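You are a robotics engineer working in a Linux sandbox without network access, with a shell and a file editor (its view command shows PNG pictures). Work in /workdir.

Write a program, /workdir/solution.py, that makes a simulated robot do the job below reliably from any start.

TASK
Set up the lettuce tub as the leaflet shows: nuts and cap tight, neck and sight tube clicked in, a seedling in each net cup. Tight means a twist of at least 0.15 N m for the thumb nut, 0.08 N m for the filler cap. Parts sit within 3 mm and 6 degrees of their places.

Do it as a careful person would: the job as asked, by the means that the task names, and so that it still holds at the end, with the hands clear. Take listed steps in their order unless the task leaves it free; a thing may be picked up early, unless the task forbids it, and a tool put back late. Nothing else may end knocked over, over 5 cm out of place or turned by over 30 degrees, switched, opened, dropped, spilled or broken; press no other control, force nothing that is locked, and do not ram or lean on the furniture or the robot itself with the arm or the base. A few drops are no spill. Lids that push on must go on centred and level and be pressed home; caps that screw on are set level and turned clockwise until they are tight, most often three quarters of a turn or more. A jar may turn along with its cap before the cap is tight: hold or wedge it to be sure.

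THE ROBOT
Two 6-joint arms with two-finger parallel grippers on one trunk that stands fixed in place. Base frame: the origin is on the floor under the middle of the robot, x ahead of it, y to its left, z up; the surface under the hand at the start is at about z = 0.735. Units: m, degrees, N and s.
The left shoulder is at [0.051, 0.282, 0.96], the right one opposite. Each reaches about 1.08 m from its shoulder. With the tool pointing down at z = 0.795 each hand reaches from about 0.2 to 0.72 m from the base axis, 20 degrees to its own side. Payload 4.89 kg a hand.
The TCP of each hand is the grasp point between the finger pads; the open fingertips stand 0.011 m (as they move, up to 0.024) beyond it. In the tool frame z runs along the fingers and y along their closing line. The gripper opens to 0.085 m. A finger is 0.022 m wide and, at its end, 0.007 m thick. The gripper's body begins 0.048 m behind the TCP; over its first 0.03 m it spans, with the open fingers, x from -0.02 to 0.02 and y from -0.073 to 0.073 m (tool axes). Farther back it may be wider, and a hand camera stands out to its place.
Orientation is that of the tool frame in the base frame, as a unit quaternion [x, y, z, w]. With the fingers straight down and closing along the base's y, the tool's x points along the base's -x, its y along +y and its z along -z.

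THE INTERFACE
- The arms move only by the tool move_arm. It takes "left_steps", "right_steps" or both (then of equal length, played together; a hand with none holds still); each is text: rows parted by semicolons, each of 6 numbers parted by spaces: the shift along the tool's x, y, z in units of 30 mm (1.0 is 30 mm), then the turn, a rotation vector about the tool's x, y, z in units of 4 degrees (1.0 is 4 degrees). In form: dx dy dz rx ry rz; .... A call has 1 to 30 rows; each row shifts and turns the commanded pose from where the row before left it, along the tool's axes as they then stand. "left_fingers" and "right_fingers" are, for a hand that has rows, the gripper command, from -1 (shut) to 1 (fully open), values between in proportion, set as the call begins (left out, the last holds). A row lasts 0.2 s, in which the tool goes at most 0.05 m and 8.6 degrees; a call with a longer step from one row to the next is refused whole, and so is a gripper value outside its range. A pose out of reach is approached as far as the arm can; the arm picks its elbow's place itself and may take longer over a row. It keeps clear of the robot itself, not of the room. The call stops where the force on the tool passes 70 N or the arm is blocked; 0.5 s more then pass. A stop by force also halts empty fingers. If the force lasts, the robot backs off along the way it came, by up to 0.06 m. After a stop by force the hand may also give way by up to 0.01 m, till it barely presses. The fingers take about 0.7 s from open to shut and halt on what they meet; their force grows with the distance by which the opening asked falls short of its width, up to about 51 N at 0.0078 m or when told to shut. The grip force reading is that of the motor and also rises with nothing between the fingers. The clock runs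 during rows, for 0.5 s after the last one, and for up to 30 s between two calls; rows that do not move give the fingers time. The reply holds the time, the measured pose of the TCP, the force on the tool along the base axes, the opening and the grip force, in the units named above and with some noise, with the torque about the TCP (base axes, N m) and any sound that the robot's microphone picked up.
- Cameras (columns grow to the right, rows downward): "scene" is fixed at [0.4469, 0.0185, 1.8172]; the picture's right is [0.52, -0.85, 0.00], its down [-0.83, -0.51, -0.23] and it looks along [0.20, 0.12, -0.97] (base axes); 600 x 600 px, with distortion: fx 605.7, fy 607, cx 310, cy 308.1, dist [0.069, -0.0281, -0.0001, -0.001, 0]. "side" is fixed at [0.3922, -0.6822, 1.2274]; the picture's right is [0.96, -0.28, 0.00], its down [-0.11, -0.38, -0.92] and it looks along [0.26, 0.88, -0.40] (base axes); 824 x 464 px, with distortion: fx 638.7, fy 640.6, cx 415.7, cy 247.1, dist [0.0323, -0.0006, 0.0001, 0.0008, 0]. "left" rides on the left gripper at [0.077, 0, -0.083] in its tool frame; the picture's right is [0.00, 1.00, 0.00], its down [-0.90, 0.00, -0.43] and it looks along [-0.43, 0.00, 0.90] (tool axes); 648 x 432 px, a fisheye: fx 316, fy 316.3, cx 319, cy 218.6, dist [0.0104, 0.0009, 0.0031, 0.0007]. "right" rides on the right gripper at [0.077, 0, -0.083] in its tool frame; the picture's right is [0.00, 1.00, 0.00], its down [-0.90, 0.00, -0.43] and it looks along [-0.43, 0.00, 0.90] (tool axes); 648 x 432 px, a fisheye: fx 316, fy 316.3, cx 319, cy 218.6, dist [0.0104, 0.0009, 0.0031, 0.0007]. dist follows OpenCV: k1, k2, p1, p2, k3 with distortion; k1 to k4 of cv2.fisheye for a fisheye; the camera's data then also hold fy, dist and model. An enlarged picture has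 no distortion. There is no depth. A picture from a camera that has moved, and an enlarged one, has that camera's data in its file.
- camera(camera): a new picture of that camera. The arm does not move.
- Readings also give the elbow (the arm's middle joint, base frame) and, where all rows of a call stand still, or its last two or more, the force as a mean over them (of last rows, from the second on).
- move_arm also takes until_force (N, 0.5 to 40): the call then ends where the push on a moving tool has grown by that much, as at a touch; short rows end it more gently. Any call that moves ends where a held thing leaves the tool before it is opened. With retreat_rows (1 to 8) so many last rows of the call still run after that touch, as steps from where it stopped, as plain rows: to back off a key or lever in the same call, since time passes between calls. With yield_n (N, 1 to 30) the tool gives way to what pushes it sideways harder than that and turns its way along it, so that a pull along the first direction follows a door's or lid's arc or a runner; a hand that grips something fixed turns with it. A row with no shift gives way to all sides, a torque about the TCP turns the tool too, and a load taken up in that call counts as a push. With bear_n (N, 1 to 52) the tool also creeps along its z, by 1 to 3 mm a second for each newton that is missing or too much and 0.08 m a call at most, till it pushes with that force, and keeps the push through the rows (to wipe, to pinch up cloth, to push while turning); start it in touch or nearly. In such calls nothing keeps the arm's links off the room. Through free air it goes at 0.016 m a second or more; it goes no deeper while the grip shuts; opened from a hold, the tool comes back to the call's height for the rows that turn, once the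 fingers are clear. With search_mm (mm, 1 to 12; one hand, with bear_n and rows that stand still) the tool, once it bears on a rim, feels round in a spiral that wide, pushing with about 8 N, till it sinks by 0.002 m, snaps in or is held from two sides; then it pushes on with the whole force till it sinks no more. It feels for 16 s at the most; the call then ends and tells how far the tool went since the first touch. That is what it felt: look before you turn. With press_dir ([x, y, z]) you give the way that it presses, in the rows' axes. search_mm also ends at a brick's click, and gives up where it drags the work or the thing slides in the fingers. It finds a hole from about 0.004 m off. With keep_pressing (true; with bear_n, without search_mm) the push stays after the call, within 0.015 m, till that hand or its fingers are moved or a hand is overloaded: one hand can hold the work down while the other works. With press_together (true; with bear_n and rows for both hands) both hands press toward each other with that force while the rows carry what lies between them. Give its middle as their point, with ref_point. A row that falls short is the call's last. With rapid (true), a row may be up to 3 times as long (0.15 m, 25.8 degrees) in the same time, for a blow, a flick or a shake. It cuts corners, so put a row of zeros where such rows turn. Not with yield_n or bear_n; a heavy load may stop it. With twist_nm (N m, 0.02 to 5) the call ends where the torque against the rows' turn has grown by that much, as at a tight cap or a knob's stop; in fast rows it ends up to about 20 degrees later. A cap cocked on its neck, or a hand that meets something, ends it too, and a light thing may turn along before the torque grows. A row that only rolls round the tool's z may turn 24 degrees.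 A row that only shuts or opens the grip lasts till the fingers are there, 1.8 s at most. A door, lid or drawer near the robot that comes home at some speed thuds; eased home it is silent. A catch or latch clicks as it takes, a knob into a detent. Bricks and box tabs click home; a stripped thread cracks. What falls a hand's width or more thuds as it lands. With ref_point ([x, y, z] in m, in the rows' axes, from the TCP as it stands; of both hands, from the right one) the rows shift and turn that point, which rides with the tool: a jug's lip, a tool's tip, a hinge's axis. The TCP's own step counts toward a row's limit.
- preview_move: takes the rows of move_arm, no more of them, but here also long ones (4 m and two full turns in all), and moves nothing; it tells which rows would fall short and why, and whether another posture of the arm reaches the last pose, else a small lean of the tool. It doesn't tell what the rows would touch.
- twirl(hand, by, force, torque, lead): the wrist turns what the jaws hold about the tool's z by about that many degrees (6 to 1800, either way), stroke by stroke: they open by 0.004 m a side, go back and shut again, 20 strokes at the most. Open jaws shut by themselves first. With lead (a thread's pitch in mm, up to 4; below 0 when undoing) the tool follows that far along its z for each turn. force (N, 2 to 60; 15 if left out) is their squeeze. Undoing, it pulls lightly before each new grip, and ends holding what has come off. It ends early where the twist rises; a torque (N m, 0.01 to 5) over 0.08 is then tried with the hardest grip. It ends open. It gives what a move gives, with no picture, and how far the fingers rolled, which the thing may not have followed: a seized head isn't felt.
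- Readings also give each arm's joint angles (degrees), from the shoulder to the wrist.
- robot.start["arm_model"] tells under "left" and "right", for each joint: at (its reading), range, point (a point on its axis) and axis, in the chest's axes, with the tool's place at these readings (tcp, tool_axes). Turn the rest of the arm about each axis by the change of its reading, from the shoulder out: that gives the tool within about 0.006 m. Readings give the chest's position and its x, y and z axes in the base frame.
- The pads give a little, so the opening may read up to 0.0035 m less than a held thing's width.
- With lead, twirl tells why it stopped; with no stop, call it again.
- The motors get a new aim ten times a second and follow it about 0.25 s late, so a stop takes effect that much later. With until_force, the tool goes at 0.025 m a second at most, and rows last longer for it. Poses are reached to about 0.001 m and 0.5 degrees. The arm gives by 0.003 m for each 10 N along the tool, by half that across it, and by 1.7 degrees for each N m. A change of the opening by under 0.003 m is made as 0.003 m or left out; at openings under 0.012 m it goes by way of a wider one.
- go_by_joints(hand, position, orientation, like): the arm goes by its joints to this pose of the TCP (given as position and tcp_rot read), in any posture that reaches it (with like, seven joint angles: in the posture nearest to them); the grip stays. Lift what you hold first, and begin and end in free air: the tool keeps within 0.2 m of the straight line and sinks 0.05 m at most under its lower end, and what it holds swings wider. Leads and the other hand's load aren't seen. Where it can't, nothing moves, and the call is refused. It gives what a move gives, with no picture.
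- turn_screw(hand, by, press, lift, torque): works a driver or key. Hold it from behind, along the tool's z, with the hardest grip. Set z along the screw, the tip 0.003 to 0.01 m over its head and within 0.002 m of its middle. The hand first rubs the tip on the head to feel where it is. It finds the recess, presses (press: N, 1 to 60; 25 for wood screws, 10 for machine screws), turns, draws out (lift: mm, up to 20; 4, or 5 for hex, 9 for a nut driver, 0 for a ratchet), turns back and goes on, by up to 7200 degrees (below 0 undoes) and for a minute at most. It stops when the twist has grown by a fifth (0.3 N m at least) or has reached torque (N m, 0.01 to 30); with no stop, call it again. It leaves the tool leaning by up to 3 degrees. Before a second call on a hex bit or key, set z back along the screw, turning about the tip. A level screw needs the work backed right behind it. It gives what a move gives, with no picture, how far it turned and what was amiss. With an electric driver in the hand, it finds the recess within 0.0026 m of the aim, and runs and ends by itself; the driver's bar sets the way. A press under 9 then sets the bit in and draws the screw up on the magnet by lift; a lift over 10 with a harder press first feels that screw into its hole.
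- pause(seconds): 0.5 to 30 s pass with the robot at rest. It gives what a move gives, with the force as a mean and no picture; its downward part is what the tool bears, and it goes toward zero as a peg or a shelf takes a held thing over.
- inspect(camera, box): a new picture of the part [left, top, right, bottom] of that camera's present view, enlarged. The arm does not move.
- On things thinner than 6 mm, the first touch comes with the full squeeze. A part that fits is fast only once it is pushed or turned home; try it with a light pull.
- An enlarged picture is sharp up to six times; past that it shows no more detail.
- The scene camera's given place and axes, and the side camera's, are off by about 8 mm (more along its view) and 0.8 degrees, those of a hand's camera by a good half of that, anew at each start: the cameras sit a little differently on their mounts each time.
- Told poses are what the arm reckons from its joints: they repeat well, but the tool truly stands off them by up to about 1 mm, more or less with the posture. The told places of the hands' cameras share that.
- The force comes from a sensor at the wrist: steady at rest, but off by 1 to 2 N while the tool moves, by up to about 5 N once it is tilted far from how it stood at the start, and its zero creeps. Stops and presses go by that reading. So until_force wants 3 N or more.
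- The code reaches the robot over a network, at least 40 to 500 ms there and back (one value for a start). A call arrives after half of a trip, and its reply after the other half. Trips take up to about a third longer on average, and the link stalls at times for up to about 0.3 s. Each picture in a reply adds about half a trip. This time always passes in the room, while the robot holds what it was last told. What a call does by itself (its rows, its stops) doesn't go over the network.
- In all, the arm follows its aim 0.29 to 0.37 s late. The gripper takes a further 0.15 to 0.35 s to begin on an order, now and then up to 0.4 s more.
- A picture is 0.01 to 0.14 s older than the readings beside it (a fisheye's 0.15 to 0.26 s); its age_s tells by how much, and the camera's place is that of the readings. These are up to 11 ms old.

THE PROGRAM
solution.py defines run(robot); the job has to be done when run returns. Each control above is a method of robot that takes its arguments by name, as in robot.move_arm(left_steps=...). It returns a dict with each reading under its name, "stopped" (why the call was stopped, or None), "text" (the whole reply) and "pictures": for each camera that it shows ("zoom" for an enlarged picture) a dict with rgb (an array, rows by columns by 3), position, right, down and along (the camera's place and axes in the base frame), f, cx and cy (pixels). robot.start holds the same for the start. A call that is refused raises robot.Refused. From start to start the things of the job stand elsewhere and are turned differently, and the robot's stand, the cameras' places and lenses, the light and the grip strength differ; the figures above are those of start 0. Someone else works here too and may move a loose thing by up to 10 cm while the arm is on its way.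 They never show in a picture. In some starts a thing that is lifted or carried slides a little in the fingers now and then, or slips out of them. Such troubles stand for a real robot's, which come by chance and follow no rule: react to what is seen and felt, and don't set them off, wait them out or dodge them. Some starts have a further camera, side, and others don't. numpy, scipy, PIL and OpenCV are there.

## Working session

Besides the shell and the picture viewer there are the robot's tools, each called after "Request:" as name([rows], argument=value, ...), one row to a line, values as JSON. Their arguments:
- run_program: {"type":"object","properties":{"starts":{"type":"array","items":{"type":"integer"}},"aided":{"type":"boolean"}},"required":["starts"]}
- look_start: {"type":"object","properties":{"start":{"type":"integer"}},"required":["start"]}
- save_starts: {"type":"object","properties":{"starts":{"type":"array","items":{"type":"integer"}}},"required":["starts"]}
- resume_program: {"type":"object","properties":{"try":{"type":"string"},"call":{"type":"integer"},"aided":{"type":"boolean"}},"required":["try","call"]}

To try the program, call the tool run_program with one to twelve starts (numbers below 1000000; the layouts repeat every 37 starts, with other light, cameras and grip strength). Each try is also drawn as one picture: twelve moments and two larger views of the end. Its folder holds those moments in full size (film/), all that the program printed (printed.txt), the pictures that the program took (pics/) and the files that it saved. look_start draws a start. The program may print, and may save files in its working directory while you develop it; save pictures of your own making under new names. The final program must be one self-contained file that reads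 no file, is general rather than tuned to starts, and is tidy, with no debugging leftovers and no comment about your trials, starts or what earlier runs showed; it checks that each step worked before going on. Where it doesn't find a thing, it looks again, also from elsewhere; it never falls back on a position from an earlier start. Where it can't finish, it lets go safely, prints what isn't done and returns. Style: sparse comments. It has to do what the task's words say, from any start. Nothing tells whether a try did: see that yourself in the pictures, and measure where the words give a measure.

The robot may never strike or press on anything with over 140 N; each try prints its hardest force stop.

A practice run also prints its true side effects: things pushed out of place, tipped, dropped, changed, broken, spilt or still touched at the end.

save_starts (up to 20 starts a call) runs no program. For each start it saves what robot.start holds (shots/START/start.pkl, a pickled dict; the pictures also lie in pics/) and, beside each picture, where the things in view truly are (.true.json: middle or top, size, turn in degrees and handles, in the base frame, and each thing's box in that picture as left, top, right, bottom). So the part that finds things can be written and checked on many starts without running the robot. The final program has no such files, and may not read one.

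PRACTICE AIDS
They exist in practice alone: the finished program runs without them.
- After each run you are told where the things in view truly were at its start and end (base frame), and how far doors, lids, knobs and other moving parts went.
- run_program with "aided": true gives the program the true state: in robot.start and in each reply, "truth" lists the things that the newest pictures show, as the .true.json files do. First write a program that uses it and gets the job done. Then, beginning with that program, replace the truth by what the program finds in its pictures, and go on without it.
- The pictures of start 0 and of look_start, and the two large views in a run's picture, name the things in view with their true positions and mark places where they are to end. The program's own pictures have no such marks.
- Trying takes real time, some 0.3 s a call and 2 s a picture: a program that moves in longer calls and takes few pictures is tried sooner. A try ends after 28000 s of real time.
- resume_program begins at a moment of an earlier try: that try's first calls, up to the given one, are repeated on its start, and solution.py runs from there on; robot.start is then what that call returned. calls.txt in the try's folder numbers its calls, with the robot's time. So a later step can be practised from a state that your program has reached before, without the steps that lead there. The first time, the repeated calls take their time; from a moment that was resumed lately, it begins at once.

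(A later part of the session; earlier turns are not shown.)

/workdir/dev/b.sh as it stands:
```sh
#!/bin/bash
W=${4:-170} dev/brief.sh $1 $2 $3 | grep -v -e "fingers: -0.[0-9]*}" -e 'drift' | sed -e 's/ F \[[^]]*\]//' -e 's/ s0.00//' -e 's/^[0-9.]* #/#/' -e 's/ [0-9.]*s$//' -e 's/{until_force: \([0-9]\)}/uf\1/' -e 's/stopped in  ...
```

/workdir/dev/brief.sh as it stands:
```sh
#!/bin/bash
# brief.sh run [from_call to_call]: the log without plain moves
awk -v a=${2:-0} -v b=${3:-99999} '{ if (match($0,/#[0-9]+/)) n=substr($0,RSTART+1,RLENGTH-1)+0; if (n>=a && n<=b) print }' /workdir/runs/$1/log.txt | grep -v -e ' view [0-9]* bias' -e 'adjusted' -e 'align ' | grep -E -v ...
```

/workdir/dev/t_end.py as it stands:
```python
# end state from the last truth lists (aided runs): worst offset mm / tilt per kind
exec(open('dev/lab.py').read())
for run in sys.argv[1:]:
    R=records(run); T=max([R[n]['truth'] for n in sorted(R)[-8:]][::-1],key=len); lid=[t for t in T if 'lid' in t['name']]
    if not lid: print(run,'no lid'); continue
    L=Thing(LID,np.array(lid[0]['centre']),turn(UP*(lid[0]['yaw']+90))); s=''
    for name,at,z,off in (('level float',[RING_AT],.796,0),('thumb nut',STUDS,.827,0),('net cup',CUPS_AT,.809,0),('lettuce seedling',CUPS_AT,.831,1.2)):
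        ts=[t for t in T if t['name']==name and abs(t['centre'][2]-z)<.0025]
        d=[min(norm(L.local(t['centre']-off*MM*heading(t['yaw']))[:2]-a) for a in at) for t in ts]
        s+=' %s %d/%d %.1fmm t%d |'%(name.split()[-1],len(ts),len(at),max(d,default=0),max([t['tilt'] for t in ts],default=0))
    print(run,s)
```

```bash
cd /workdir && for s in 12 13 14 15 16 17 18 19; do echo "== $s"; grep -v '^        ' runs/022_start$s/log.txt | grep -e Trying -e 'end:' -e Stopped -e Error | cut -c1-200; done; python3 dev/t_end.py 022_start{12,13,14,15,16,17,18,19} 2>&1 | cut -c1-260
```

```text
== 12
 607.5 #151 Trying again: the grip missed the sight tube.
 619.0 #159 Trying again: no grip fits the sight tube where it lies.
 627.9 #165 Trying again: no grip fits the sight tube where it lies.
 741.4 #228 Trying again: no grip fits the sight tube where it lies.
 830.4 #277 Trying again: no grip fits the sight tube where it lies.
 919.0 #326 Trying again: no grip fits the sight tube where it lies.
1030.4 #388 Trying again: no grip fits the sight tube where it lies.
1127.5 #442 Trying again: no grip fits the sight tube where it lies.
1127.5 #442 Stopped: the sight tube could not be fitted. Not fitted: sight tube, filler neck, filler cap, net cup, net cup, net cup, net cup, net cup, net cup, seedling, seedling, seedling, seedling, 
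1132.5 #443 end: real 1707 s, cpu 70 s
== 13
1375.6 #518 end: real 2339 s, cpu 46 s
== 14
 658.9 #150 Trying again: the grip missed the sight tube.
 707.4 #167 Trying again: the grip missed the sight tube.
1622.7 #529 end: real 2562 s, cpu 88 s
== 15
  76.5 #51 Trying again: the hand did not arrive (stopped in row 5 (right hand): the held thing left the tool; the commanded pose is now the measured one).
 665.5 #210 Trying again: the hand did not arrive (stopped in row 5 (right hand): the held thing left the tool; the commanded pose is now the measured one).
1060.7 #370 Trying again: the grip missed the net cup.
1474.6 #625 end: real 2407 s, cpu 78 s
== 16
 584.0 #141 Trying again: the grip missed the sight tube.
1073.8 #340 Trying again: the grip missed the net cup.
1383.3 #516 end: real 2310 s, cpu 81 s
== 17
 406.4 #128 Trying again: the hand did not arrive (stopped in row 15 (left hand): the held thing left the tool; the commanded pose is now the measured one).
1280.6 #477 end: real 2318 s, cpu 49 s
== 18
 211.4 #72 Trying again: the float did not go in.
1217.0 #372 Trying again: the grip missed the net cup.
1495.5 #531 end: real 2716 s, cpu 57 s
== 19
1049.8 #343 Trying again: the net cup is no longer where it was.
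1334.8 #515 end: real 2295 s, cpu 64 s
022_start12  float 1/1 1.4mm t0 | nut 2/2 1.4mm t0 | cup 0/6 0.0mm t0 | seedling 0/6 0.0mm t0 |
022_start13  float 1/1 1.0mm t0 | nut 2/2 1.0mm t0 | cup 6/6 1.0mm t0 | seedling 6/6 2.1mm t0 |
022_start14  float 1/1 1.4mm t0 | nut 2/2 1.0mm t0 | cup 6/6 2.2mm t0 | seedling 6/6 2.2mm t0 |
022_start15  float 1/1 1.0mm t0 | nut 2/2 1.4mm t0 | cup 6/6 1.4mm t0 | seedling 6/6 1.8mm t0 |
022_start16  float 1/1 1.4mm t0 | nut 2/2 1.4mm t0 | cup 6/6 1.4mm t0 | seedling 6/6 1.7mm t0 |
022_start17  float 1/1 2.1mm t0 | nut 2/2 2.4mm t0 | cup 6/6 1.7mm t0 | seedling 6/6 2.1mm t0 |
022_start18  float 1/1 0.0mm t0 | nut 2/2 1.4mm t0 | cup 6/6 1.0mm t0 | seedling 6/6 1.8mm t0 |
022_start19  float 1/1 0.0mm t0 | nut 2/2 1.0mm t0 | cup 6/6 2.2mm t0 | seedling 6/6 2.3mm t0 |
```

```bash
cd /workdir && grep -v '^        ' runs/022_start12/log.txt | grep survey | cut -c1-900; dev/b.sh 022_start12 128 230 190 | head -90
```

```text
  55.1 #38 survey lid@[ 43.9 280.1 -53. ] t0 s0.80 leaflet@[301.1  65.2  55.2] t61 s0.00 nut@[-222.6 -258.6  -79. ] t0 s0.88 float@[ -29.9 -328.1  -70. ] t0 s0.98 cap@[-218.6 -402.3  -79. ] t0 s0.93 nut@[   6.  -238.6  -70. ] t0 s0.99 cup@[   1.8 -386.1  -70. ] t0 s0.90 cup@[  86.  -216.3  -70. ] t0 s0.89 cup@[  86.9 -310.8  -70. ] t0 s0.91 seedling@[ 151.3 -215.2  -70. ] t0 s0.81 cup@[  86.9 -385.9  -70. ] t0 s0.87 seedling@[ 172.  -105.6  -70. ] t0 s0.84 seedling@[169.8  35.6 -70. ] t0 s0.84 seedling@[169.4 105.8 -70. ] t0 s0.83 neck@[ 210.3 -365.5  -79. ] t0 s0.84 tube@[ 265.  -259.5  -66.6] t93 s0.79 seedling@[169.9 175.7 -70. ] t0 s0.87 cup@[-159.3 -259.9  -79. ] t0 s0.87 cup@[ -82.3 -249.3  -70. ] t0 s0.82 seedling@[125.  -47.9 -70. ] t0 s0.76
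#129 move l 12 uf4 [ 0.6 -129.9 45.4] w24.8 g43.5 TOUCH r7
#130 move l 8 {bear_n: 8, search_mm: 4} [ 1.3 -128.8 39.1] w24.8 g43.8 it sank and bears again, or is held from two the left tool went since the 
#131 twir l 1 {by: 1800, lead: 1, force: 20, torque: 0.25} [ 1.1 -128.2 36.4] w37.1 g0.0 fingers rolled: 1050.0 strokes: 7
#132 twir l 1 {by: 1800, lead: 1, force: 20, torque: 0.25} [ 1.8 -127.7 34.1] w36.0 g0.0 fingers rolled: 900.0 strokes: 6
#137 twir l 1 {by: 1800, lead: 1, force: 20, torque: 0.25} [ 1.9 -128.3 33.9] w36.0 g0.0 the twist at the wrist rose to the torque asked for fingers rolled: 200.0 strokes: 4
#144 examine tube@[ 265. -259.5 -66.6] t93 s0.79 -> tube@[ 263.8 -260.3 -66.5] t93 s0.82 [38, 39]
#144 plan tube@[-237. -60.2 -66.7] t93 1 -> left lean -63 width 18 open 31 cost 8.5 tube@[-275. -60. -79.] t0 s0.00
#144 plan tube@[-232.6 -76.1 -66.7] t93 1 -> left lean -63 width 18 open 31 cost 7.1 tube@[-275. -60. -79.] t0 s0.00
#144 plan tube@[-220.8 -87.8 -66.7] t93 1 -> left lean -45 width 18 open 31 cost 5.6 tube@[-205. -60. -79.] t0 s0.00
#144 plan tube@[-204.8 -92. -66.7] t93 1 -> left lean -45 width 18 open 31 cost 5.8 tube@[-205. -60. -79.] t0 s0.00
#144 plan tube@[-188.9 -87.6 -66.7] t93 1 -> left lean 55 width 18 open 31 cost 5.7 tube@[-205. -60. -79.] t0 s0.00
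#144 plan tube@[-177.2 -75.8 -66.7] t93 1 -> left lean 55 width 18 open 31 cost 5.6 tube@[-205. -60. -79.] t0 s0.00
#144 plan tube@[-173. -59.8 -66.7] t93 1 -> left lean 55 width 18 open 31 cost 5.6 tube@[-205. -60. -79.] t0 s0.00
#144 plan tube@[-177.4 -43.9 -66.7] t93 1 -> right lean 55 width 18 open 31 cost 5.5 tube@[-205. -60. -79.] t0 s0.00
#144 plan tube@[-189.2 -32.2 -66.7] t93 1 -> right lean 55 width 18 open 31 cost 5.5 tube@[-205. -60. -79.] t0 s0.00
#144 plan tube@[-205.2 -28. -66.7] t93 1 -> right lean 55 width 18 open 31 cost 5.6 tube@[-205. -60. -79.] t0 s0.00
#144 plan tube@[-221.1 -32.4 -66.7] t93 1 -> right lean -45 width 18 open 31 cost 5.4 tube@[-205. -60. -79.] t0 s0.00
#144 plan tube@[-232.8 -44.2 -66.7] t93 1 -> left lean -63 width 18 open 31 cost 7.1 tube@[-275. -60. -79.] t0 s0.00
#144 plan tube@[ 263.8 -260.3 -66.5] t93 s0.82 0 -> right lean -90 width 18 open 24 cost 9.2 tube@[-221.1 -32.4 -66.7] t93
#146 confirm tube@[ 263.9 -260. -66.2] t93 s0.65 [-0.12 0.15 0.38] shows 0.77
#150 move r 1 {fingers: -1.0} [ 228.9 -239. -45. ] w0.0 g34.9 the held thing left the tool; the commanded 
#151 move r 1 {fingers: -1.0} [ 229. -239. -45.4] w0.0 g34.9 
#151 Trying again: the grip missed the sight tube.
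#159 examine tube@[ 289.6 -234.9 -65. ] t95 s0.83 -> tube@[ 290.5 -235.2 -67.1] t92 s0.81 [42, 43]
#159 plan tube@[ 290.5 -235.2 -67.1] t92 s0.81 0 -> None
#159 plan tube@[ 290.5 -235.2 -67.1] t92 s0.81 1 -> None
#159 plan tube@[ 290.5 -235.2 -67.1] t92 s0.81 2 -> None
#159 plan tube@[ 290.5 -235.2 -67.1] t92 s0.81 3 -> None
#159 Trying again: no grip fits the sight tube where it lies.
#165 examine tube@[ 290.5 -235.2 -67.1] t92 s0.81 -> tube@[ 290.1 -235.3 -66.9] t93 s0.81 [45, 46]
#165 plan tube@[ 290.1 -235.3 -66.9] t93 s0.81 0 -> None
#165 plan tube@[ 290.1 -235.3 -66.9] t93 s0.81 1 -> None
#165 plan tube@[ 290.1 -235.3 -66.9] t93 s0.81 2 -> None
#165 plan tube@[ 290.1 -235.3 -66.9] t93 s0.81 3 -> None
#165 Trying again: no grip fits the sight tube where it lies.
#188 examine tube@[ 58.8 -66.4 21.8] t102 s0.78 -> None [55, 56]
#196 examine tube@[-356.1 -647.8 -73.8] t81 s0.63 -> None [58, 59]
#228 examine tube@[ 290.1 -235.3 -66.9] t93 s0.81 -> tube@[ 290.3 -235.1 -67.1] t92 s0.81 [72, 73]
#228 plan tube@[ 290.3 -235.1 -67.1] t92 s0.81 0 -> None
#228 plan tube@[ 290.3 -235.1 -67.1] t92 s0.81 1 -> None
#228 plan tube@[ 290.3 -235.1 -67.1] t92 s0.81 2 -> None
#228 plan tube@[ 290.3 -235.1 -67.1] t92 s0.81 3 -> None
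#228 Trying again: no grip fits the sight tube where it lies.
```

```bash
cd /workdir && dev/b.sh 022_start14 135 215 200 | head -70; grep -n -i -E 'passed|70 N|blocked' runs/022_start14/log.txt | cut -c1-260
```

```text
#135 twir r 1 {by: 1800, lead: 1, force: 20, torque: 0.25} [ -0.5 -127.2 33.2] w38.1 g0.0 the twist at the wrist rose to the torque asked for fingers rolled: 199.0 strokes: 4
#141 examine tube@[ 217.7 -262.5 -57.6] t95 s0.94 -> tube@[ 235.1 -241.7 -58.7] t89 s0.90 [38, 39]
#141 plan tube@[-237. -60.3 -66.7] t93 1 -> None
#141 plan tube@[-232.5 -76.2 -66.7] t93 1 -> right lean -55 width 18 open 31 cost 9.9 tube@[-205. -60. -79.] t0 s0.00
#141 plan tube@[-220.7 -87.8 -66.7] t93 1 -> right lean -45 width 18 open 31 cost 5.5 tube@[-205. -60. -79.] t0 s0.00
#141 plan tube@[-204.7 -92. -66.7] t93 1 -> right lean -45 width 18 open 31 cost 5.4 tube@[-205. -60. -79.] t0 s0.00
#141 plan tube@[-188.8 -87.5 -66.7] t93 1 -> right lean -45 width 18 open 31 cost 5.5 tube@[-205. -60. -79.] t0 s0.00
#141 plan tube@[-177.2 -75.7 -66.7] t93 1 -> right lean 55 width 18 open 31 cost 5.6 tube@[-205. -60. -79.] t0 s0.00
#141 plan tube@[-173. -59.7 -66.7] t93 1 -> right lean 55 width 18 open 31 cost 5.5 tube@[-205. -60. -79.] t0 s0.00
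#141 plan tube@[-177.5 -43.8 -66.7] t93 1 -> right lean 55 width 18 open 31 cost 5.5 tube@[-205. -60. -79.] t0 s0.00
#141 plan tube@[-189.3 -32.2 -66.7] t93 1 -> left lean -45 width 18 open 31 cost 5.9 tube@[-205. -60. -79.] t0 s0.00
#141 plan tube@[-205.3 -28. -66.7] t93 1 -> right lean -45 width 18 open 31 cost 5.6 tube@[-205. -60. -79.] t0 s0.00
#141 plan tube@[-221.2 -32.5 -66.7] t93 1 -> right lean -45 width 18 open 31 cost 5.4 tube@[-205. -60. -79.] t0 s0.00
#141 plan tube@[-232.8 -44.3 -66.7] t93 1 -> None
#141 plan tube@[ 235.1 -241.7 -58.7] t89 s0.90 0 -> right lean -90 width 18 open 31 cost 6.0 tube@[-221.2 -32.5 -66.7] t93
#143 confirm tube@[ 235.4 -241.4 -58.5] t90 s0.89 [ 0.35 0.42 -0.47] shows 1.00
#149 move r 1 {fingers: -1.0} [ 205.8 -228.4 -30.8] w0.0 g36.8 the held thing left the tool; the commanded 
#150 move r 1 {fingers: -1.0} [ 205.8 -228.2 -30.8] w0.0 g36.6 
#150 Trying again: the grip missed the sight tube.
#158 examine tube@[ 239.8 -243.2 -66.9] t93 s0.91 -> tube@[ 236.5 -243.6 -58.8] t88 s0.91 [42, 43]
#158 plan tube@[-237. -60.3 -66.7] t93 1 -> None
#158 plan tube@[-232.5 -76.2 -66.7] t93 1 -> right lean -55 width 18 open 31 cost 9.9 tube@[-205. -60. -79.] t0 s0.00
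#158 plan tube@[-220.7 -87.8 -66.7] t93 1 -> right lean -45 width 18 open 31 cost 5.5 tube@[-205. -60. -79.] t0 s0.00
#158 plan tube@[-204.7 -92. -66.7] t93 1 -> right lean -45 width 18 open 31 cost 5.4 tube@[-205. -60. -79.] t0 s0.00
#158 plan tube@[-188.8 -87.5 -66.7] t93 1 -> right lean -45 width 18 open 31 cost 5.5 tube@[-205. -60. -79.] t0 s0.00
#158 plan tube@[-177.2 -75.7 -66.7] t93 1 -> right lean 55 width 18 open 31 cost 5.6 tube@[-205. -60. -79.] t0 s0.00
#158 plan tube@[-173. -59.7 -66.7] t93 1 -> right lean 55 width 18 open 31 cost 5.5 tube@[-205. -60. -79.] t0 s0.00
#158 plan tube@[-177.5 -43.8 -66.7] t93 1 -> right lean 55 width 18 open 31 cost 5.5 tube@[-205. -60. -79.] t0 s0.00
#158 plan tube@[-189.3 -32.2 -66.7] t93 1 -> left lean -45 width 18 open 31 cost 5.9 tube@[-205. -60. -79.] t0 s0.00
#158 plan tube@[-205.3 -28. -66.7] t93 1 -> right lean -45 width 18 open 31 cost 5.6 tube@[-205. -60. -79.] t0 s0.00
#158 plan tube@[-221.2 -32.5 -66.7] t93 1 -> right lean -45 width 18 open 31 cost 5.4 tube@[-205. -60. -79.] t0 s0.00
#158 plan tube@[-232.8 -44.3 -66.7] t93 1 -> None
#158 plan tube@[ 236.5 -243.6 -58.8] t88 s0.91 0 -> right lean -90 width 18 open 31 cost 6.2 tube@[-221.2 -32.5 -66.7] t93
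#160 confirm tube@[ 236.9 -243.4 -58.5] t90 s0.89 [ 0.5 0.5 -0.8] shows 1.00
#166 move r 1 {fingers: -1.0} [ 205.9 -233.4 -33.7] w0.0 g35.1 the force on the tool passed its limit at 70 stops so far: 1, the hardest at 70 N
#167 move r 1 {fingers: -1.0} [ 205.9 -233.3 -33.4] w0.0 g34.8 stops so far: 1, the hardest at 70 N
#167 Trying again: the grip missed the sight tube.
#169 move r 5 [ 205.7 -233.5 26. ] w30.8 g0.2 stops so far: 1, the hardest at 70 N
#170 move r 12 {fingers: 1.0} [ 158.7 -234.4 196. ] w84.8 g0.0 stops so far: 1, the hardest at 70 N
#172 move r 6 {fingers: 1.0} [ 181.8 -215.1 76. ] w84.8 g0.0 stops so far: 1, the hardest at 70 N
#174 move r 9 {fingers: 1.0} [ 181.4 -214.8 76.6] w84.8 g0.1 stops so far: 1, the hardest at 70 N
#175 examine tube@[ 250.1 -226.8 -73.2] t82 s0.91 -> tube@[ 245.9 -228.3 -65.2] t83 s0.64 [46, 47]
#175 plan tube@[-237. -60.3 -66.7] t93 1 -> None
#175 plan tube@[-232.5 -76.2 -66.7] t93 1 -> right lean -55 width 18 open 31 cost 9.9 tube@[-205. -60. -79.] t0 s0.00
#175 plan tube@[-220.7 -87.8 -66.7] t93 1 -> right lean -45 width 18 open 31 cost 5.5 tube@[-205. -60. -79.] t0 s0.00
#175 plan tube@[-204.7 -92. -66.7] t93 1 -> right lean -45 width 18 open 31 cost 5.4 tube@[-205. -60. -79.] t0 s0.00
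#175 plan tube@[-188.8 -87.5 -66.7] t93 1 -> right lean -45 width 18 open 31 cost 5.5 tube@[-205. -60. -79.] t0 s0.00
#175 plan tube@[-177.2 -75.7 -66.7] t93 1 -> right lean 55 width 18 open 31 cost 5.6 tube@[-205. -60. -79.] t0 s0.00
#175 plan tube@[-173. -59.7 -66.7] t93 1 -> right lean 55 width 18 open 31 cost 5.5 tube@[-205. -60. -79.] t0 s0.00
#175 plan tube@[-177.5 -43.8 -66.7] t93 1 -> right lean 55 width 18 open 31 cost 5.5 tube@[-205. -60. -79.] t0 s0.00
#175 plan tube@[-189.3 -32.2 -66.7] t93 1 -> left lean -45 width 18 open 31 cost 5.9 tube@[-205. -60. -79.] t0 s0.00
#175 plan tube@[-205.3 -28. -66.7] t93 1 -> right lean -45 width 18 open 31 cost 5.6 tube@[-205. -60. -79.] t0 s0.00
#175 plan tube@[-221.2 -32.5 -66.7] t93 1 -> right lean -45 width 18 open 31 cost 5.4 tube@[-205. -60. -79.] t0 s0.00
#175 plan tube@[-232.8 -44.3 -66.7] t93 1 -> None
#175 plan tube@[ 245.9 -228.3 -65.2] t83 s0.64 0 -> right lean -72 width 18 open 24 cost 7.3 tube@[-221.2 -32.5 -66.7] t93
#177 confirm tube@[ 247.5 -227.1 -68.1] t80 s0.79 [ 1.5 0.31 -1.47] shows 0.90
#178 move r 3 [ 212.9 -220.3 15.2] w24.0 g0.0 stops so far: 1, the hardest at 70 N
#179 move r 16 uf5 [ 212.3 -220.4 -40.1] w24.0 g0.1 stops so far: 1, the hardest at 70 N
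#180 move r 1 {fingers: -1.0} [ 212.3 -220.4 -39.9] w18.0 g48.1 stops so far: 1, the hardest at 70 N
#181 move r 4 [ 211.9 -220.8 -15.4] w18.0 g48.8 stops so far: 1, the hardest at 70 N
#182 move r 30 [-191.7 -78.9 64.1] w18.0 g48.6 stops so far: 1, the hardest at 70 N
#183 move r 9 [-200.3 -66.4 -15.6] w18.0 g48.5 stops so far: 1, the hardest at 70 N
#184 move r 15 uf3 [-200. -66.5 -45. ] w18.0 g48.6 TOUCH r11
#186 move r 5 [-200.2 -67. 15.1] w24.5 g0.0 stops so far: 1, the hardest at 70 N
#187 move r 6 {fingers: 1.0} [-205.4 -60.2 81.7] w85.2 g0.1 stops so far: 1, the hardest at 70 N
#189 move r 9 {fingers: 1.0} [-204.9 -60.2 81.5] w85.2 g0.1 stops so far: 1, the hardest at 70 N
#190 examine tube@[-221.2 -32.5 -66.7] t93 s1.00 -> tube@[-216.2 -29.2 -66. ] t94 s0.85 [49, 50]
#190 plan tube@[-216.2 -29.2 -66. ] t94 s0.85 0 -> right lean -45 width 18 open 31 cost 5.4 tube@[-205. 120. -79.] t0
#192 confirm tube@[-216.3 -29.7 -67.1] t93 s0.84 [-0.3 -0.68 -0.49] shows 1.00
#193 move r 3 [-192.5 -72.5 2.2] w31.6 g0.1 stops so far: 1, the hardest at 70 N
250:        #166 move r 1 {'fingers': -1.0} [ 205.9 -233.4  -33.7] F [-1.  1.  2.] w0.0 g35.1 stopped in row 1 (right hand): the force on the tool passed its limit at 70 stops so far: 1, the hardest at 70 N
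251:        #167 move r 1 {'fingers': -1.0} [ 205.9 -233.3  -33.4] F [0. 1. 1.] w0.0 g34.8  stops so far: 1, the hardest at 70 N
253:        #168 move r 1 {'fingers': -0.27} [ 205.9 -233.3  -33.5] F [0. 1. 1.] w30.8 g0.0  stops so far: 1, the hardest at 70 N
254:        #169 move r 5  [ 205.7 -233.5   26. ] F [-0.  1.  0.] w30.8 g0.2  stops so far: 1, the hardest at 70 N
255:        #170 move r 12 {'fingers': 1.0} [ 158.7 -234.4  196. ] F [-1.  1.  1.] w84.8 g0.0  stops so far: 1, the hardest at 70 N
257:        #172 move r 6 {'fingers': 1.0} [ 181.8 -215.1   76. ] F [-1.  1.  1.] w84.8 g0.0  stops so far: 1, the hardest at 70 N
259:        #174 move r 9 {'fingers': 1.0} [ 181.4 -214.8   76.6] F [-0.  1.  1.] w84.8 g0.1  stops so far: 1, the hardest at 70 N
275:        #176 move r 15 {'fingers': -0.44} [ 210.2 -219.2   15.7] F [-0.  0.  0.] w24.0 g0.1  stops so far: 1, the hardest at 70 N
278:        #178 move r 3  [ 212.9 -220.3   15.2] F [-0.  1.  1.] w24.0 g0.0  stops so far: 1, the hardest at 70 N
280:        #179 move r 16 {'until_force': 5} [ 212.3 -220.4  -40.1] F [0. 1. 1.] w24.0 g0.1  stops so far: 1, the hardest at 70 N
282:        #180 move r 1 {'fingers': -1.0} [ 212.3 -220.4  -39.9] F [0. 1. 1.] w18.0 g48.1  stops so far: 1, the hardest at 70 N
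283:        #181 move r 4  [ 211.9 -220.8  -15.4] F [-0.  0.  0.] w18.0 g48.8  stops so far: 1, the hardest at 70 N
284:        #182 move r 30  [-191.7  -78.9   64.1] F [1. 0. 1.] w18.0 g48.6  stops so far: 1, the hardest at 70 N
285:        #183 move r 9  [-200.3  -66.4  -15.6] F [1. 0. 1.] w18.0 g48.5  stops so far: 1, the hardest at 70 N
286:        #184 move r 15 {'until_force': 3} [-200.   -66.5  -45. ] F [2. 0. 1.] w18.0 g48.6 stopped in row 11 (right hand): the force on the tool changed by as much as stops so far: 1, the hardest at 70 N
287:        #185 move r 1 {'fingers': -0.44} [-200.   -66.5  -45. ] F [2. 0. 1.] w24.5 g0.1  stops so far: 1, the hardest at 70 N
288:        #186 move r 5  [-200.2  -67.    15.1] F [1. 0. 1.] w24.5 g0.0  stops so far: 1, the hardest at 70 N
289:        #187 move r 6 {'fingers': 1.0} [-205.4  -60.2   81.7] F [0. 0. 1.] w85.2 g0.1  stops so far: 1, the hardest at 70 N
291:        #189 move r 9 {'fingers': 1.0} [-204.9  -60.2   81.5] F [0. 0. 0.] w85.2 g0.1  stops so far: 1, the hardest at 70 N
295:        #191 move r 13 {'fingers': -0.27} [-192.3  -72.2    1.9] F [ 2. -1.  2.] w31.6 g0.1  stops so far: 1, the hardest at 70 N
298:        #193 move r 3  [-192.5  -72.5    2.2] F [ 3. -1.  2.] w31.6 g0.1  stops so far: 1, the hardest at 70 N
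300:        #194 move r 16 {'until_force': 5} [-192.4  -72.7  -52.9] F [ 2. -0.  2.] w31.6 g0.1  stops so far: 1, the hardest at 70 N
302:        #195 move r 1 {'fingers': -1.0} [-192.4  -72.7  -52.8] F [ 2. -1.  2.] w16.8 g48.7  stops so far: 1, the hardest at 70 N
303:        #196 move r 4  [-192.5  -72.6  -28.2] F [ 2. -0.  1.] w16.8 g48.7  stops so far: 1, the hardest at 70 N
304:        #197 move r 19  [-213.4  105.7    0.2] F [1. 0. 1.] w16.8 g49.2  stops so far: 1, the hardest at 70 N
305:        #198 move r 15 {'until_force': 3} [-213.2  105.5  -31.4] F [1. 0. 2.] w16.8 g48.4 stopped in row 13 (right hand): the force on the tool changed by as much as stops so far: 1, the hardest at 70 N
306:        #199 move r 1 {'fingers': -0.27} [-213.3  105.5  -31.4] F [1. 0. 1.] w30.8 g0.0  stops so far: 1, the hardest at 70 N
307:        #200 move r 5  [-213.5  105.5   28.9] F [1. 1. 1.] w30.8 g0.1  stops so far: 1, the hardest at 70 N
308:        #201 move r 6 {'fingers': 1.0} [-204.9  120.   103.2] F [-0.  1.  0.] w84.8 g0.2  stops so far: 1, the hardest at 70 N
310:        #203 move r 9 {'fingers': 1.0} [-205.   120.2  103.4] F [-0.  1.  1.] w84.8 g0.1  stops so far: 1, the hardest at 70 N
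314:        #205 move r 6 {'fingers': -0.27} [-205.2  120.8   30.7] F [-0.  1.  1.] w31.3 g0.2  stops so far: 1, the hardest at 70 N
317:        #207 move r 3  [-204.   121.3   31.2] F [-1.  1.  1.] w31.3 g0.1  stops so far: 1, the hardest at 70 N
318:        #208 move r 3  [-204.6  120.    30.1] F [-0. -0.  1.] w31.3 g0.1  stops so far: 1, the hardest at 70 N
319:        #209 move r 3  [-204.1  120.2   30.9] F [-1.  0.  0.] w31.3 g0.0  stops so far: 1, the hardest at 70 N
321:        #210 move r 16 {'until_force': 5} [-203.8  120.3  -23.9] F [-0.  0.  1.] w31.3 g0.0  stops so far: 1, the hardest at 70 N
322:        #211 move r 3  [-204.8  120.6  -23.9] F [-0.  0.  1.] w31.3 g0.1  stops so far: 1, the hardest at 70 N
324:        #212 move r 1 {'fingers': -1.0} [-204.8  120.8  -23.7] F [-0.  1.  1.] w17.7 g48.4  stops so far: 1, the hardest at 70 N
325:        #213 move r 4  [-204.9  120.4    1.3] F [-0.  0.  1.] w17.7 g48.5  stops so far: 1, the hardest at 70 N
326:        #214 move r 21  [-53.  -99.4  98.1] F [-1.  1.  1.] w17.7 g48.7  stops so far: 1, the hardest at 70 N
330:        #216 move r 3  [-53.  -99.3  97.8] F [-0.  1.  1.] w17.7 g48.6  stops so far: 1, the hardest at 70 N
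332:        #217 move r 10 {'until_force': 4} [-52.8 -99.1  64.2] F [-0.  1.  0.] w17.7 g48.8  stops so far: 1, the hardest at 70 N
334:        #218 move r 10 {'until_force': 4} [-52.8 -99.   56.4] F [-0.  1.  2.] w17.7 g49.1 stopped in row 9 (right hand): the force on the tool changed by as much as  stops so far: 1, the hardest at 70 N
335:        #219 move r 8 {'bear_n': 50} [-51.4 -98.3  38.3] F [-3.  0. 33.] w16.8 g48.9  stops so far: 1, the hardest at 70 N HEARD 'snap'
336:        #220 move r 1 {'fingers': -0.27} [-51.1 -98.3  38.4] F [-0.  1.  1.] w30.8 g0.0  stops so far: 1, the hardest at 70 N
337:        #221 move r 4  [-52.7 -99.2  80.6] F [-0.  0.  0.] w30.8 g0.0  stops so far: 1, the hardest at 70 N
338:        #222 move r 16 {'fingers': 1.0} [ 175.8 -399.1   92.6] F [-0.  1.  1.] w85.2 g0.1  stops so far: 1, the hardest at 70 N
340:        #224 move r 9 {'fingers': 1.0} [ 176.  -398.8   92.7] F [-0.  1.  0.] w85.2 g0.0  stops so far: 1, the hardest at 70 N
344:        #226 move r 6 {'fingers': -0.09} [ 182.6 -408.8   22.5] F [-1.  0.  1.] w38.4 g0.1  stops so far: 1, the hardest at 70 N
347:        #228 move r 3  [ 182.4 -409.6   22.6] F [-0.  1.  1.] w38.4 g0.1  stops so far: 1, the hardest at 70 N
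349:        #229 move r 16 {'until_force': 5} [ 183.1 -409.3  -32.3] F [-0.  0.  1.] w38.4 g0.1  stops so far: 1, the hardest at 70 N
351:        #230 move r 1 {'fingers': -1.0} [ 183.1 -409.4  -31.9] F [-1.  0.  1.] w26.4 g48.2  stops so far: 1, the hardest at 70 N
352:        #231 move r 4  [ 183.  -409.5   -7.7] F [-0.  1.  0.] w26.4 g49.0  stops so far: 1, the hardest at 70 N
353:        #232 move r 21  [ 49.9 -99.4  55.4] F [-1.  0.  1.] w26.4 g49.3  stops so far: 1, the hardest at 70 N
358:        #234 move r 3  [ 53.2 -99.3  55.3] F [-1.  1.  1.] w26.4 g49.3  stops so far: 1, the hardest at 70 N
360:        #235 move r 5 {'until_force': 4} [ 53.1 -99.1  47.9] F [-1.  0.  1.] w26.4 g48.8  stops so far: 1, the hardest at 70 N
361:        #236 move r 3  [ 52.1 -99.4  46.9] F [-1.  1.  1.] w26.4 g48.7  stops so far: 1, the hardest at 70 N
362:        #237 move r 3  [ 52.9 -98.5  46.6] F [-1.  0.  1.] w26.4 g49.2  stops so far: 1, the hardest at 70 N
363:        #238 move r 3  [ 52.9 -98.5  46.6] F [-1.  0.  1.] w26.4 g49.2  stops so far: 1, the hardest at 70 N
365:        #239 move r 11 {'until_force': 4} [ 52.5 -98.9  36.3] F [-0.  2.  1.] w26.4 g49.1  stops so far: 1, the hardest at 70 N
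366:        #240 move r 8 {'bear_n': 50} [ 53.  -98.5  33. ] F [-8. -2. 50.] w26.4 g48.5  stops so far: 1, the hardest at 70 N HEARD 'snap'
367:        #241 move r 1 {'fingers': -0.09} [ 53.3 -98.5  33.1] F [-1.  1.  1.] w39.3 g0.0  stops so far: 1, the hardest at 70 N
368:        #242 move r 5  [ 53.5 -99.   64.9] F [-0.  0.  1.] w39.3 g0.0  stops so far: 1, the hardest at 70 N
< truncated lines 133-226 >
...he hardest at 70 N
564:        #369 move r 16 {'until_force': 5} [ 114.3 -370.8  -10.2] F [-1.  0.  2.] w62.1 g0.1  stops so far: 1, the hardest at 70 N
565:        #370 move r 3  [ 114.4 -370.8  -10.1] F [-1.  0.  2.] w62.1 g0.0  stops so far: 1, the hardest at 70 N
566:        #371 move r 3  [ 113.3 -371.   -10.2] F [-1.  0.  2.] w62.1 g0.1  stops so far: 1, the hardest at 70 N
568:        #372 move r 1 {'fingers': 0.06} [ 113.3 -370.9  -10. ] F [-1.  1.  2.] w48.8 g12.9  stops so far: 1, the hardest at 70 N
569:        #373 move r 4  [ 112.9 -370.9   14.4] F [-1.  0.  1.] w48.8 g13.6  stops so far: 1, the hardest at 70 N
570:        #374 move r 25  [-47.1 -35.7  76.3] F [-1. -0.  2.] w48.5 g13.3  stops so far: 1, the hardest at 70 N
575:        #376 move r 3  [-45.9 -35.1  76.2] F [-1.  0.  2.] w48.5 g12.8  stops so far: 1, the hardest at 70 N
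577:        #377 move r 5 {'until_force': 4} [-45.6 -35.5  68.8] F [-1.  0.  2.] w48.5 g13.3  stops so far: 1, the hardest at 70 N
579:        #378 move r 17 {'until_force': 4} [-45.5 -35.4  31.8] F [-1.  0.  3.] w48.8 g13.2 stopped in row 16 (right hand): the force on the tool changed by as much as stops so far: 1, the hardest at 70 N
580:        #379 move r 1 {'fingers': 0.46} [-45.6 -35.4  31.8] F [-1.  0.  2.] w62.1 g0.1  stops so far: 1, the hardest at 70 N
581:        #380 move r 5  [-45.8 -35.4  91.7] F [-1.  0.  1.] w62.1 g0.0  stops so far: 1, the hardest at 70 N
584:        #382 move r 14 {'fingers': 1.0} [-384.9 -632.1  264. ] F [-1.  0.  1.] w84.8 g0.1  stops so far: 1, the hardest at 70 N
585:        #383 move l 13 {'fingers': 1.0} [145.6 -21.9 116.6] F [-0.  1. -0.] w85.2 g0.0  stops so far: 1, the hardest at 70 N
587:        #385 move l 9 {'fingers': 1.0} [145.6 -20.1 117.2] F [0. 1. 0.] w85.2 g0.0  stops so far: 1, the hardest at 70 N
591:        #387 move l 4 {'fingers': 0.12} [165.4 -27.9  52. ] F [0. 1. 0.] w47.3 g0.0  stops so far: 1, the hardest at 70 N
594:        #389 move l 3  [167.2 -28.5  52.3] F [0. 1. 0.] w47.3 g0.0  stops so far: 1, the hardest at 70 N
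595:        #390 move l 3  [166.2 -27.3  52.1] F [ 0.  1. -0.] w47.3 g0.0  stops so far: 1, the hardest at 70 N
596:        #391 move l 3  [166.2 -28.6  52.2] F [ 0.  1. -0.] w47.3 g0.0  stops so far: 1, the hardest at 70 N
598:        #392 move l 16 {'until_force': 5} [166.7 -28.4  -2.7] F [0. 1. 0.] w47.3 g0.0  stops so far: 1, the hardest at 70 N
599:        #393 move l 3  [166.7 -28.3  -2.6] F [ 0.  1. -0.] w47.3 g0.1  stops so far: 1, the hardest at 70 N
601:        #394 move l 1 {'fingers': -0.13} [166.7 -28.3  -2.6] F [ 0.  2. -0.] w37.2 g0.0  stops so far: 1, the hardest at 70 N
602:        #395 move l 1 {'fingers': -0.24} [166.7 -28.3  -2.5] F [0. 1. 0.] w32.5 g0.1  stops so far: 1, the hardest at 70 N
603:        #396 move l 4  [166.3 -28.2  22.1] F [ 0.  1. -1.] w32.5 g0.7  stops so far: 1, the hardest at 70 N
604:        #397 move l 16  [39.1 91.1 97.1] F [-0.  1. -1.] w32.5 g0.5  stops so far: 1, the hardest at 70 N
608:        #399 move l 3  [40.3 89.9 96.4] F [-0.  1. -1.] w32.5 g0.5  stops so far: 1, the hardest at 70 N
609:        #400 move l 3  [40.2 91.4 96.4] F [-0.  1. -1.] w32.5 g0.3  stops so far: 1, the hardest at 70 N
610:        #401 move l 3  [40.3 90.5 97.2] F [ 0.  1. -1.] w32.5 g0.7  stops so far: 1, the hardest at 70 N
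612:        #402 move l 5 {'until_force': 4} [40.3 90.5 88.5] F [-0.  1. -1.] w32.5 g1.3  stops so far: 1, the hardest at 70 N
613:        #403 move l 3  [40.3 90.7 88.5] F [-0.  1. -1.] w32.5 g0.1  stops so far: 1, the hardest at 70 N
614:        #404 move l 3  [39.4 90.4 88.6] F [-0.  1. -1.] w32.5 g1.0  stops so far: 1, the hardest at 70 N
615:        #405 move l 3  [40.2 90.6 88.3] F [-1.  1. -1.] w32.5 g0.2  stops so far: 1, the hardest at 70 N
617:        #406 move l 17 {'until_force': 4} [40.4 90.7 45.7] F [-0.  1. -0.] w32.5 g0.2  stops so far: 1, the hardest at 70 N
618:        #407 move l 1 {'fingers': 0.12} [40.4 90.7 45.8] F [-0.  1. -0.] w47.6 g0.0  stops so far: 1, the hardest at 70 N
619:        #408 move l 4  [ 40.4  90.6 106. ] F [-0.  1. -1.] w47.6 g0.0  stops so far: 1, the hardest at 70 N
622:        #410 move l 11 {'fingers': 1.0} [-392.8  327.1  264.8] F [-0.  1.  0.] w85.2 g0.1  stops so far: 1, the hardest at 70 N
623:        #411 move r 15 {'fingers': 1.0} [ 131.2 -103.3  114.5] F [-2.  0.  0.] w84.8 g0.0  stops so far: 1, the hardest at 70 N
625:        #413 move r 9 {'fingers': 1.0} [ 130.9 -103.8  115.3] F [-2.  2.  1.] w84.8 g0.1  stops so far: 1, the hardest at 70 N
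629:        #415 move r 7 {'fingers': 0.12} [ 162.4 -103.    51.8] F [-1.  1.  2.] w47.9 g0.0  stops so far: 1, the hardest at 70 N
632:        #417 move r 3  [ 164.5 -102.9   52.4] F [-2.  1.  2.] w47.9 g0.0  stops so far: 1, the hardest at 70 N
634:        #418 move r 16 {'until_force': 5} [ 164.4 -103.    -2.9] F [-2.  1.  2.] w47.9 g0.0  stops so far: 1, the hardest at 70 N
636:        #419 move r 1 {'fingers': -0.13} [ 164.4 -103.    -2.9] F [-2.  1.  2.] w36.7 g0.1  stops so far: 1, the hardest at 70 N
637:        #420 move r 1 {'fingers': -0.24} [ 164.3 -103.    -2.6] F [-2.  1.  3.] w31.3 g1.7  stops so far: 1, the hardest at 70 N
638:        #421 move r 4  [ 164.4 -103.1   22.1] F [-2.  1.  2.] w31.3 g1.8  stops so far: 1, the hardest at 70 N
639:        #422 move r 17  [41.8 22.3 97.4] F [-1.  1.  2.] w31.3 g1.9  stops so far: 1, the hardest at 70 N
643:        #424 move r 3  [42.9 21.3 97.1] F [-1.  0.  2.] w31.3 g1.4  stops so far: 1, the hardest at 70 N
644:        #425 move r 3  [41.9 22.1 96.9] F [-1. -0.  1.] w31.3 g1.4  stops so far: 1, the hardest at 70 N
646:        #426 move r 5 {'until_force': 4} [42.2 22.1 88.5] F [-1.  0.  2.] w31.3 g1.6  stops so far: 1, the hardest at 70 N
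648:        #427 move r 17 {'until_force': 4} [42.3 22.3 46.5] F [-2.  0.  2.] w31.3 g1.3  stops so far: 1, the hardest at 70 N
649:        #428 move r 1 {'fingers': 0.12} [42.4 22.3 46.5] F [-2.  0.  2.] w47.9 g0.0  stops so far: 1, the hardest at 70 N
650:        #429 move r 5  [ 42.   21.8 106.7] F [-1.  0.  2.] w47.9 g0.1  stops so far: 1, the hardest at 70 N
653:        #431 move r 16 {'fingers': 1.0} [-382.7 -633.5  265. ] F [-1.  0.  1.] w84.8 g0.1  stops so far: 1, the hardest at 70 N
654:        #432 move l 13 {'fingers': 1.0} [160.1 114.9 118.3] F [0. 1. 0.] w85.2 g0.1  stops so far: 1, the hardest at 70 N
656:        #434 move l 9 {'fingers': 1.0} [159.2 113.9 119.9] F [-1.  1.  0.] w85.2 g0.1  stops so far: 1, the hardest at 70 N
660:        #436 move l 7 {'fingers': -0.05} [164.5 107.7  52.7] F [-0.  1.  0.] w40.8 g0.1  stops so far: 1, the hardest at 70 N
663:        #438 move l 3  [166.4 108.6  53.1] F [-0.  1.  0.] w40.8 g0.0  stops so far: 1, the hardest at 70 N
664:        #439 move l 3  [166.9 107.6  52.9] F [-0.  1. -0.] w40.8 g0.1  stops so far: 1, the hardest at 70 N
665:        #440 move l 3  [166.9 107.6  53.1] F [-0.  1. -0.] w40.8 g0.1  stops so far: 1, the hardest at 70 N
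667:        #441 move l 16 {'until_force': 5} [166.5 108.1  -1.7] F [-0.  1.  0.] w40.8 g0.0  stops so far: 1, the hardest at 70 N
668:        #442 move l 3  [166.5 108.   -1.7] F [-0.  2.  0.] w40.8 g0.1  stops so far: 1, the hardest at 70 N
670:        #443 move l 1 {'fingers': -0.13} [166.5 108.   -2.1] F [-0.  1.  0.] w36.7 g0.1  stops so far: 1, the hardest at 70 N
671:        #444 move l 1 {'fingers': -0.24} [166.4 108.   -1.8] F [-0.  1.  1.] w31.3 g1.9  stops so far: 1, the hardest at 70 N
672:        #445 move l 4  [166.4 107.9  23.3] F [-0.  1. -1.] w31.3 g2.4  stops so far: 1, the hardest at 70 N
673:        #446 move l 21  [ 45.9 -31.7  98.3] F [-0.  1. -0.] w31.3 g2.3  stops so far: 1, the hardest at 70 N
677:        #448 move l 3  [ 45.7 -31.4  98.5] F [-0.  1. -0.] w31.3 g2.0  stops so far: 1, the hardest at 70 N
678:        #449 move l 3  [ 45.1 -32.3  98.7] F [0. 0. 0.] w31.3 g1.6  stops so far: 1, the hardest at 70 N
680:        #450 move l 5 {'until_force': 4} [ 44.9 -32.4  88.8] F [0. 1. 0.] w31.3 g1.7  stops so far: 1, the hardest at 70 N
682:        #451 move l 17 {'until_force': 4} [ 44.9 -32.7  47.9] F [-0.  1.  0.] w31.3 g1.7  stops so far: 1, the hardest at 70 N
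683:        #452 move l 1 {'fingers': -0.05} [ 44.9 -32.8  48. ] F [-0.  1.  1.] w40.8 g0.0  stops so far: 1, the hardest at 70 N
684:        #453 move l 4  [ 44.6 -32.6 108.3] F [ 0.  1. -0.] w40.8 g0.0  stops so far: 1, the hardest at 70 N
687:        #455 move l 12 {'fingers': 1.0} [-392.8  325.7  263.5] F [-0.  0.  0.] w85.2 g0.0  stops so far: 1, the hardest at 70 N
688:        #456 move r 14 {'fingers': 1.0} [ 147.3 -174.6  118.4] F [-1.  0.  2.] w84.8 g0.2  stops so far: 1, the hardest at 70 N
690:        #458 move r 9 {'fingers': 1.0} [ 145.9 -174.3  117.6] F [-2.  0.  2.] w84.8 g0.0  stops so far: 1, the hardest at 70 N
694:        #460 move r 9 {'fingers': 0.12} [ 169.1 -175.8   48.9] F [-2.  0.  2.] w47.9 g0.1  stops so far: 1, the hardest at 70 N
697:        #462 move r 3  [ 171.3 -174.8   49.5] F [-1. -0.  2.] w47.9 g0.1  stops so far: 1, the hardest at 70 N
699:        #463 move r 16 {'until_force': 5} [ 171.4 -174.9   -6.7] F [-1.  0.  2.] w47.9 g0.1  stops so far: 1, the hardest at 70 N
700:        #464 move r 3  [ 170.3 -175.3   -5.6] F [-1. -0.  1.] w47.9 g0.0  stops so far: 1, the hardest at 70 N
701:        #465 move r 3  [ 171.1 -174.    -5.7] F [-1.  0.  2.] w47.9 g0.1  stops so far: 1, the hardest at 70 N
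702:        #466 move r 3  [ 170.3 -175.1   -6.1] F [-2.  0.  1.] w47.9 g0.1  stops so far: 1, the hardest at 70 N
704:        #467 move r 1 {'fingers': -0.13} [ 170.3 -175.1   -6.2] F [-2.  0.  1.] w36.7 g0.1  stops so far: 1, the hardest at 70 N
705:        #468 move r 1 {'fingers': -0.24} [ 170.3 -175.1   -6. ] F [-2.  0.  2.] w32.5 g1.6  stops so far: 1, the hardest at 70 N
706:        #469 move r 4  [ 170.2 -175.1   19.2] F [-2.  0.  1.] w32.5 g1.5  stops so far: 1, the hardest at 70 N
707:        #470 move r 24  [-49.4  86.3  93.4] F [-2.  0.  2.] w32.5 g0.7  stops so far: 1, the hardest at 70 N
711:        #472 move r 3  [-48.   87.5  93.9] F [-1.  0.  2.] w32.5 g0.9  stops so far: 1, the hardest at 70 N
712:        #473 move r 3  [-47.8  86.7  93.6] F [-2. -0.  2.] w32.5 g1.2  stops so far: 1, the hardest at 70 N
714:        #474 move r 5 {'until_force': 4} [-47.8  86.7  85.2] F [-2. -0.  1.] w32.5 g1.2  stops so far: 1, the hardest at 70 N
716:        #475 move r 17 {'until_force': 4} [-47.6  87.4  43. ] F [-2.  0.  1.] w32.5 g0.8  stops so far: 1, the hardest at 70 N
717:        #476 move r 1 {'fingers': 0.12} [-47.6  87.3  42.8] F [-2. -0.  2.] w47.9 g0.1  stops so far: 1, the hardest at 70 N
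718:        #477 move r 5  [-48.3  86.9 103. ] F [-2.  0.  1.] w47.9 g0.2  stops so far: 1, the hardest at 70 N
721:        #479 move r 16 {'fingers': 1.0} [-385.2 -632.2  264.3] F [-2. -1.  2.] w85.2 g0.1  stops so far: 1, the hardest at 70 N
722:        #480 move l 12 {'fingers': 1.0} [162.  188.8 121. ] F [-1.  1.  0.] w85.2 g0.0  stops so far: 1, the hardest at 70 N
724:        #482 move l 9 {'fingers': 1.0} [163.1 187.4 119.3] F [-1.  1.  0.] w85.2 g0.1  stops so far: 1, the hardest at 70 N
728:        #484 move l 4 {'fingers': 0.12} [168.1 177.   48.7] F [-1.  1.  1.] w47.3 g0.0  stops so far: 1, the hardest at 70 N
731:        #486 move l 3  [169.3 177.   48.9] F [-1.  1.  0.] w47.3 g0.0  stops so far: 1, the hardest at 70 N
732:        #487 move l 3  [168.4 175.9  49. ] F [-1.  1.  0.] w47.3 g0.3  stops so far: 1, the hardest at 70 N
733:        #488 move l 3  [168.3 175.8  48.9] F [-1.  1.  0.] w47.3 g0.0  stops so far: 1, the hardest at 70 N
735:        #489 move l 16 {'until_force': 5} [169.  175.8  -5.9] F [-1.  1.  0.] w47.3 g0.1  stops so far: 1, the hardest at 70 N
737:        #490 move l 1 {'fingers': -0.13} [169.  175.8  -5.8] F [-1.  1.  0.] w37.2 g0.1  stops so far: 1, the hardest at 70 N
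738:        #491 move l 1 {'fingers': -0.24} [169.  175.8  -5.8] F [-0.  1.  0.] w32.5 g0.5  stops so far: 1, the hardest at 70 N
739:        #492 move l 4  [169.  175.7  19. ] F [-0.  1. -0.] w32.5 g0.1  stops so far: 1, the hardest at 70 N
740:        #493 move l 23  [-44.7  27.1  95.3] F [-1.  0.  0.] w32.5 g0.1  stops so far: 1, the hardest at 70 N
744:        #495 move l 3  [-45.9  25.4  94.9] F [-1.  1.  0.] w32.5 g0.3  stops so far: 1, the hardest at 70 N
746:        #496 move l 5 {'until_force': 4} [-45.9  25.2  85.4] F [-1.  1.  0.] w32.5 g0.8  stops so far: 1, the hardest at 70 N
748:        #497 move l 17 {'until_force': 4} [-46.2  25.2  42.2] F [-0.  1.  0.] w32.5 g0.5  stops so far: 1, the hardest at 70 N
749:        #498 move l 1 {'fingers': 0.12} [-46.2  25.2  42.3] F [-1.  1.  0.] w47.6 g0.1  stops so far: 1, the hardest at 70 N
750:        #499 move l 5  [-46.1  25.3 102.5] F [-1.  1. -0.] w47.6 g0.0  stops so far: 1, the hardest at 70 N
753:        #501 move l 5 {'fingers': 1.0} [125.4  56.  119. ] F [-0.  1.  0.] w85.2 g0.0  stops so far: 1, the hardest at 70 N
755:        #503 move l 9 {'fingers': 1.0} [125.2  55.5 119.5] F [-0.  1.  1.] w85.2 g0.1  stops so far: 1, the hardest at 70 N
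759:        #505 move l 20 {'fingers': 0.12} [127.3  42.3  49.4] F [-1.  1.  1.] w47.3 g0.1  stops so far: 1, the hardest at 70 N
762:        #507 move l 3  [126.5  42.3  49.6] F [-1.  1.  0.] w47.3 g0.1  stops so far: 1, the hardest at 70 N
763:        #508 move l 3  [125.3  43.2  49.7] F [-1.  1.  0.] w47.3 g0.1  stops so far: 1, the hardest at 70 N
764:        #509 move l 3  [125.4  42.3  49.7] F [-0.  1.  0.] w47.3 g0.1  stops so far: 1, the hardest at 70 N
766:        #510 move l 16 {'until_force': 5} [125.9  42.2  -6.2] F [-0.  1.  0.] w47.3 g0.0  stops so far: 1, the hardest at 70 N
768:        #511 move l 1 {'fingers': -0.13} [125.9  42.1  -6.1] F [-0.  0.  0.] w37.2 g0.1  stops so far: 1, the hardest at 70 N
769:        #512 move l 1 {'fingers': -0.24} [125.9  42.1  -6.1] F [-0.  1.  0.] w32.5 g0.2  stops so far: 1, the hardest at 70 N
770:        #513 move l 4  [126.   42.2  18.7] F [-1.  1. -0.] w32.5 g0.4  stops so far: 1, the hardest at 70 N
771:        #514 move l 28  [-45.6 -35.5  93.5] F [-1.  1.  0.] w32.5 g0.1  stops so far: 1, the hardest at 70 N
776:        #516 move l 5 {'until_force': 4} [-44.8 -35.5  85. ] F [-0.  1.  0.] w32.5 g0.0  stops so far: 1, the hardest at 70 N
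778:        #517 move l 17 {'until_force': 4} [-44.8 -35.5  42.8] F [-1.  1.  1.] w32.5 g0.4  stops so far: 1, the hardest at 70 N
779:        #518 move l 1 {'fingers': 0.12} [-44.8 -35.5  42.9] F [-0.  1.  1.] w47.3 g0.1  stops so far: 1, the hardest at 70 N
780:        #519 move l 5  [-44.9 -35.6 102.3] F [-1.  1.  1.] w47.3 g0.0  stops so far: 1, the hardest at 70 N
783:        #521 move l 5 {'fingers': 1.0} [  0.3   1.5 206.2] F [-1.  1.  0.] w85.2 g0.0  stops so far: 1, the hardest at 70 N
797:        #529 move l 11 {'fingers': 1.0} [-392.2  326.6  265.9] F [-0.  1.  0.] w85.2 g0.1  stops so far: 1, the hardest at 70 N
```

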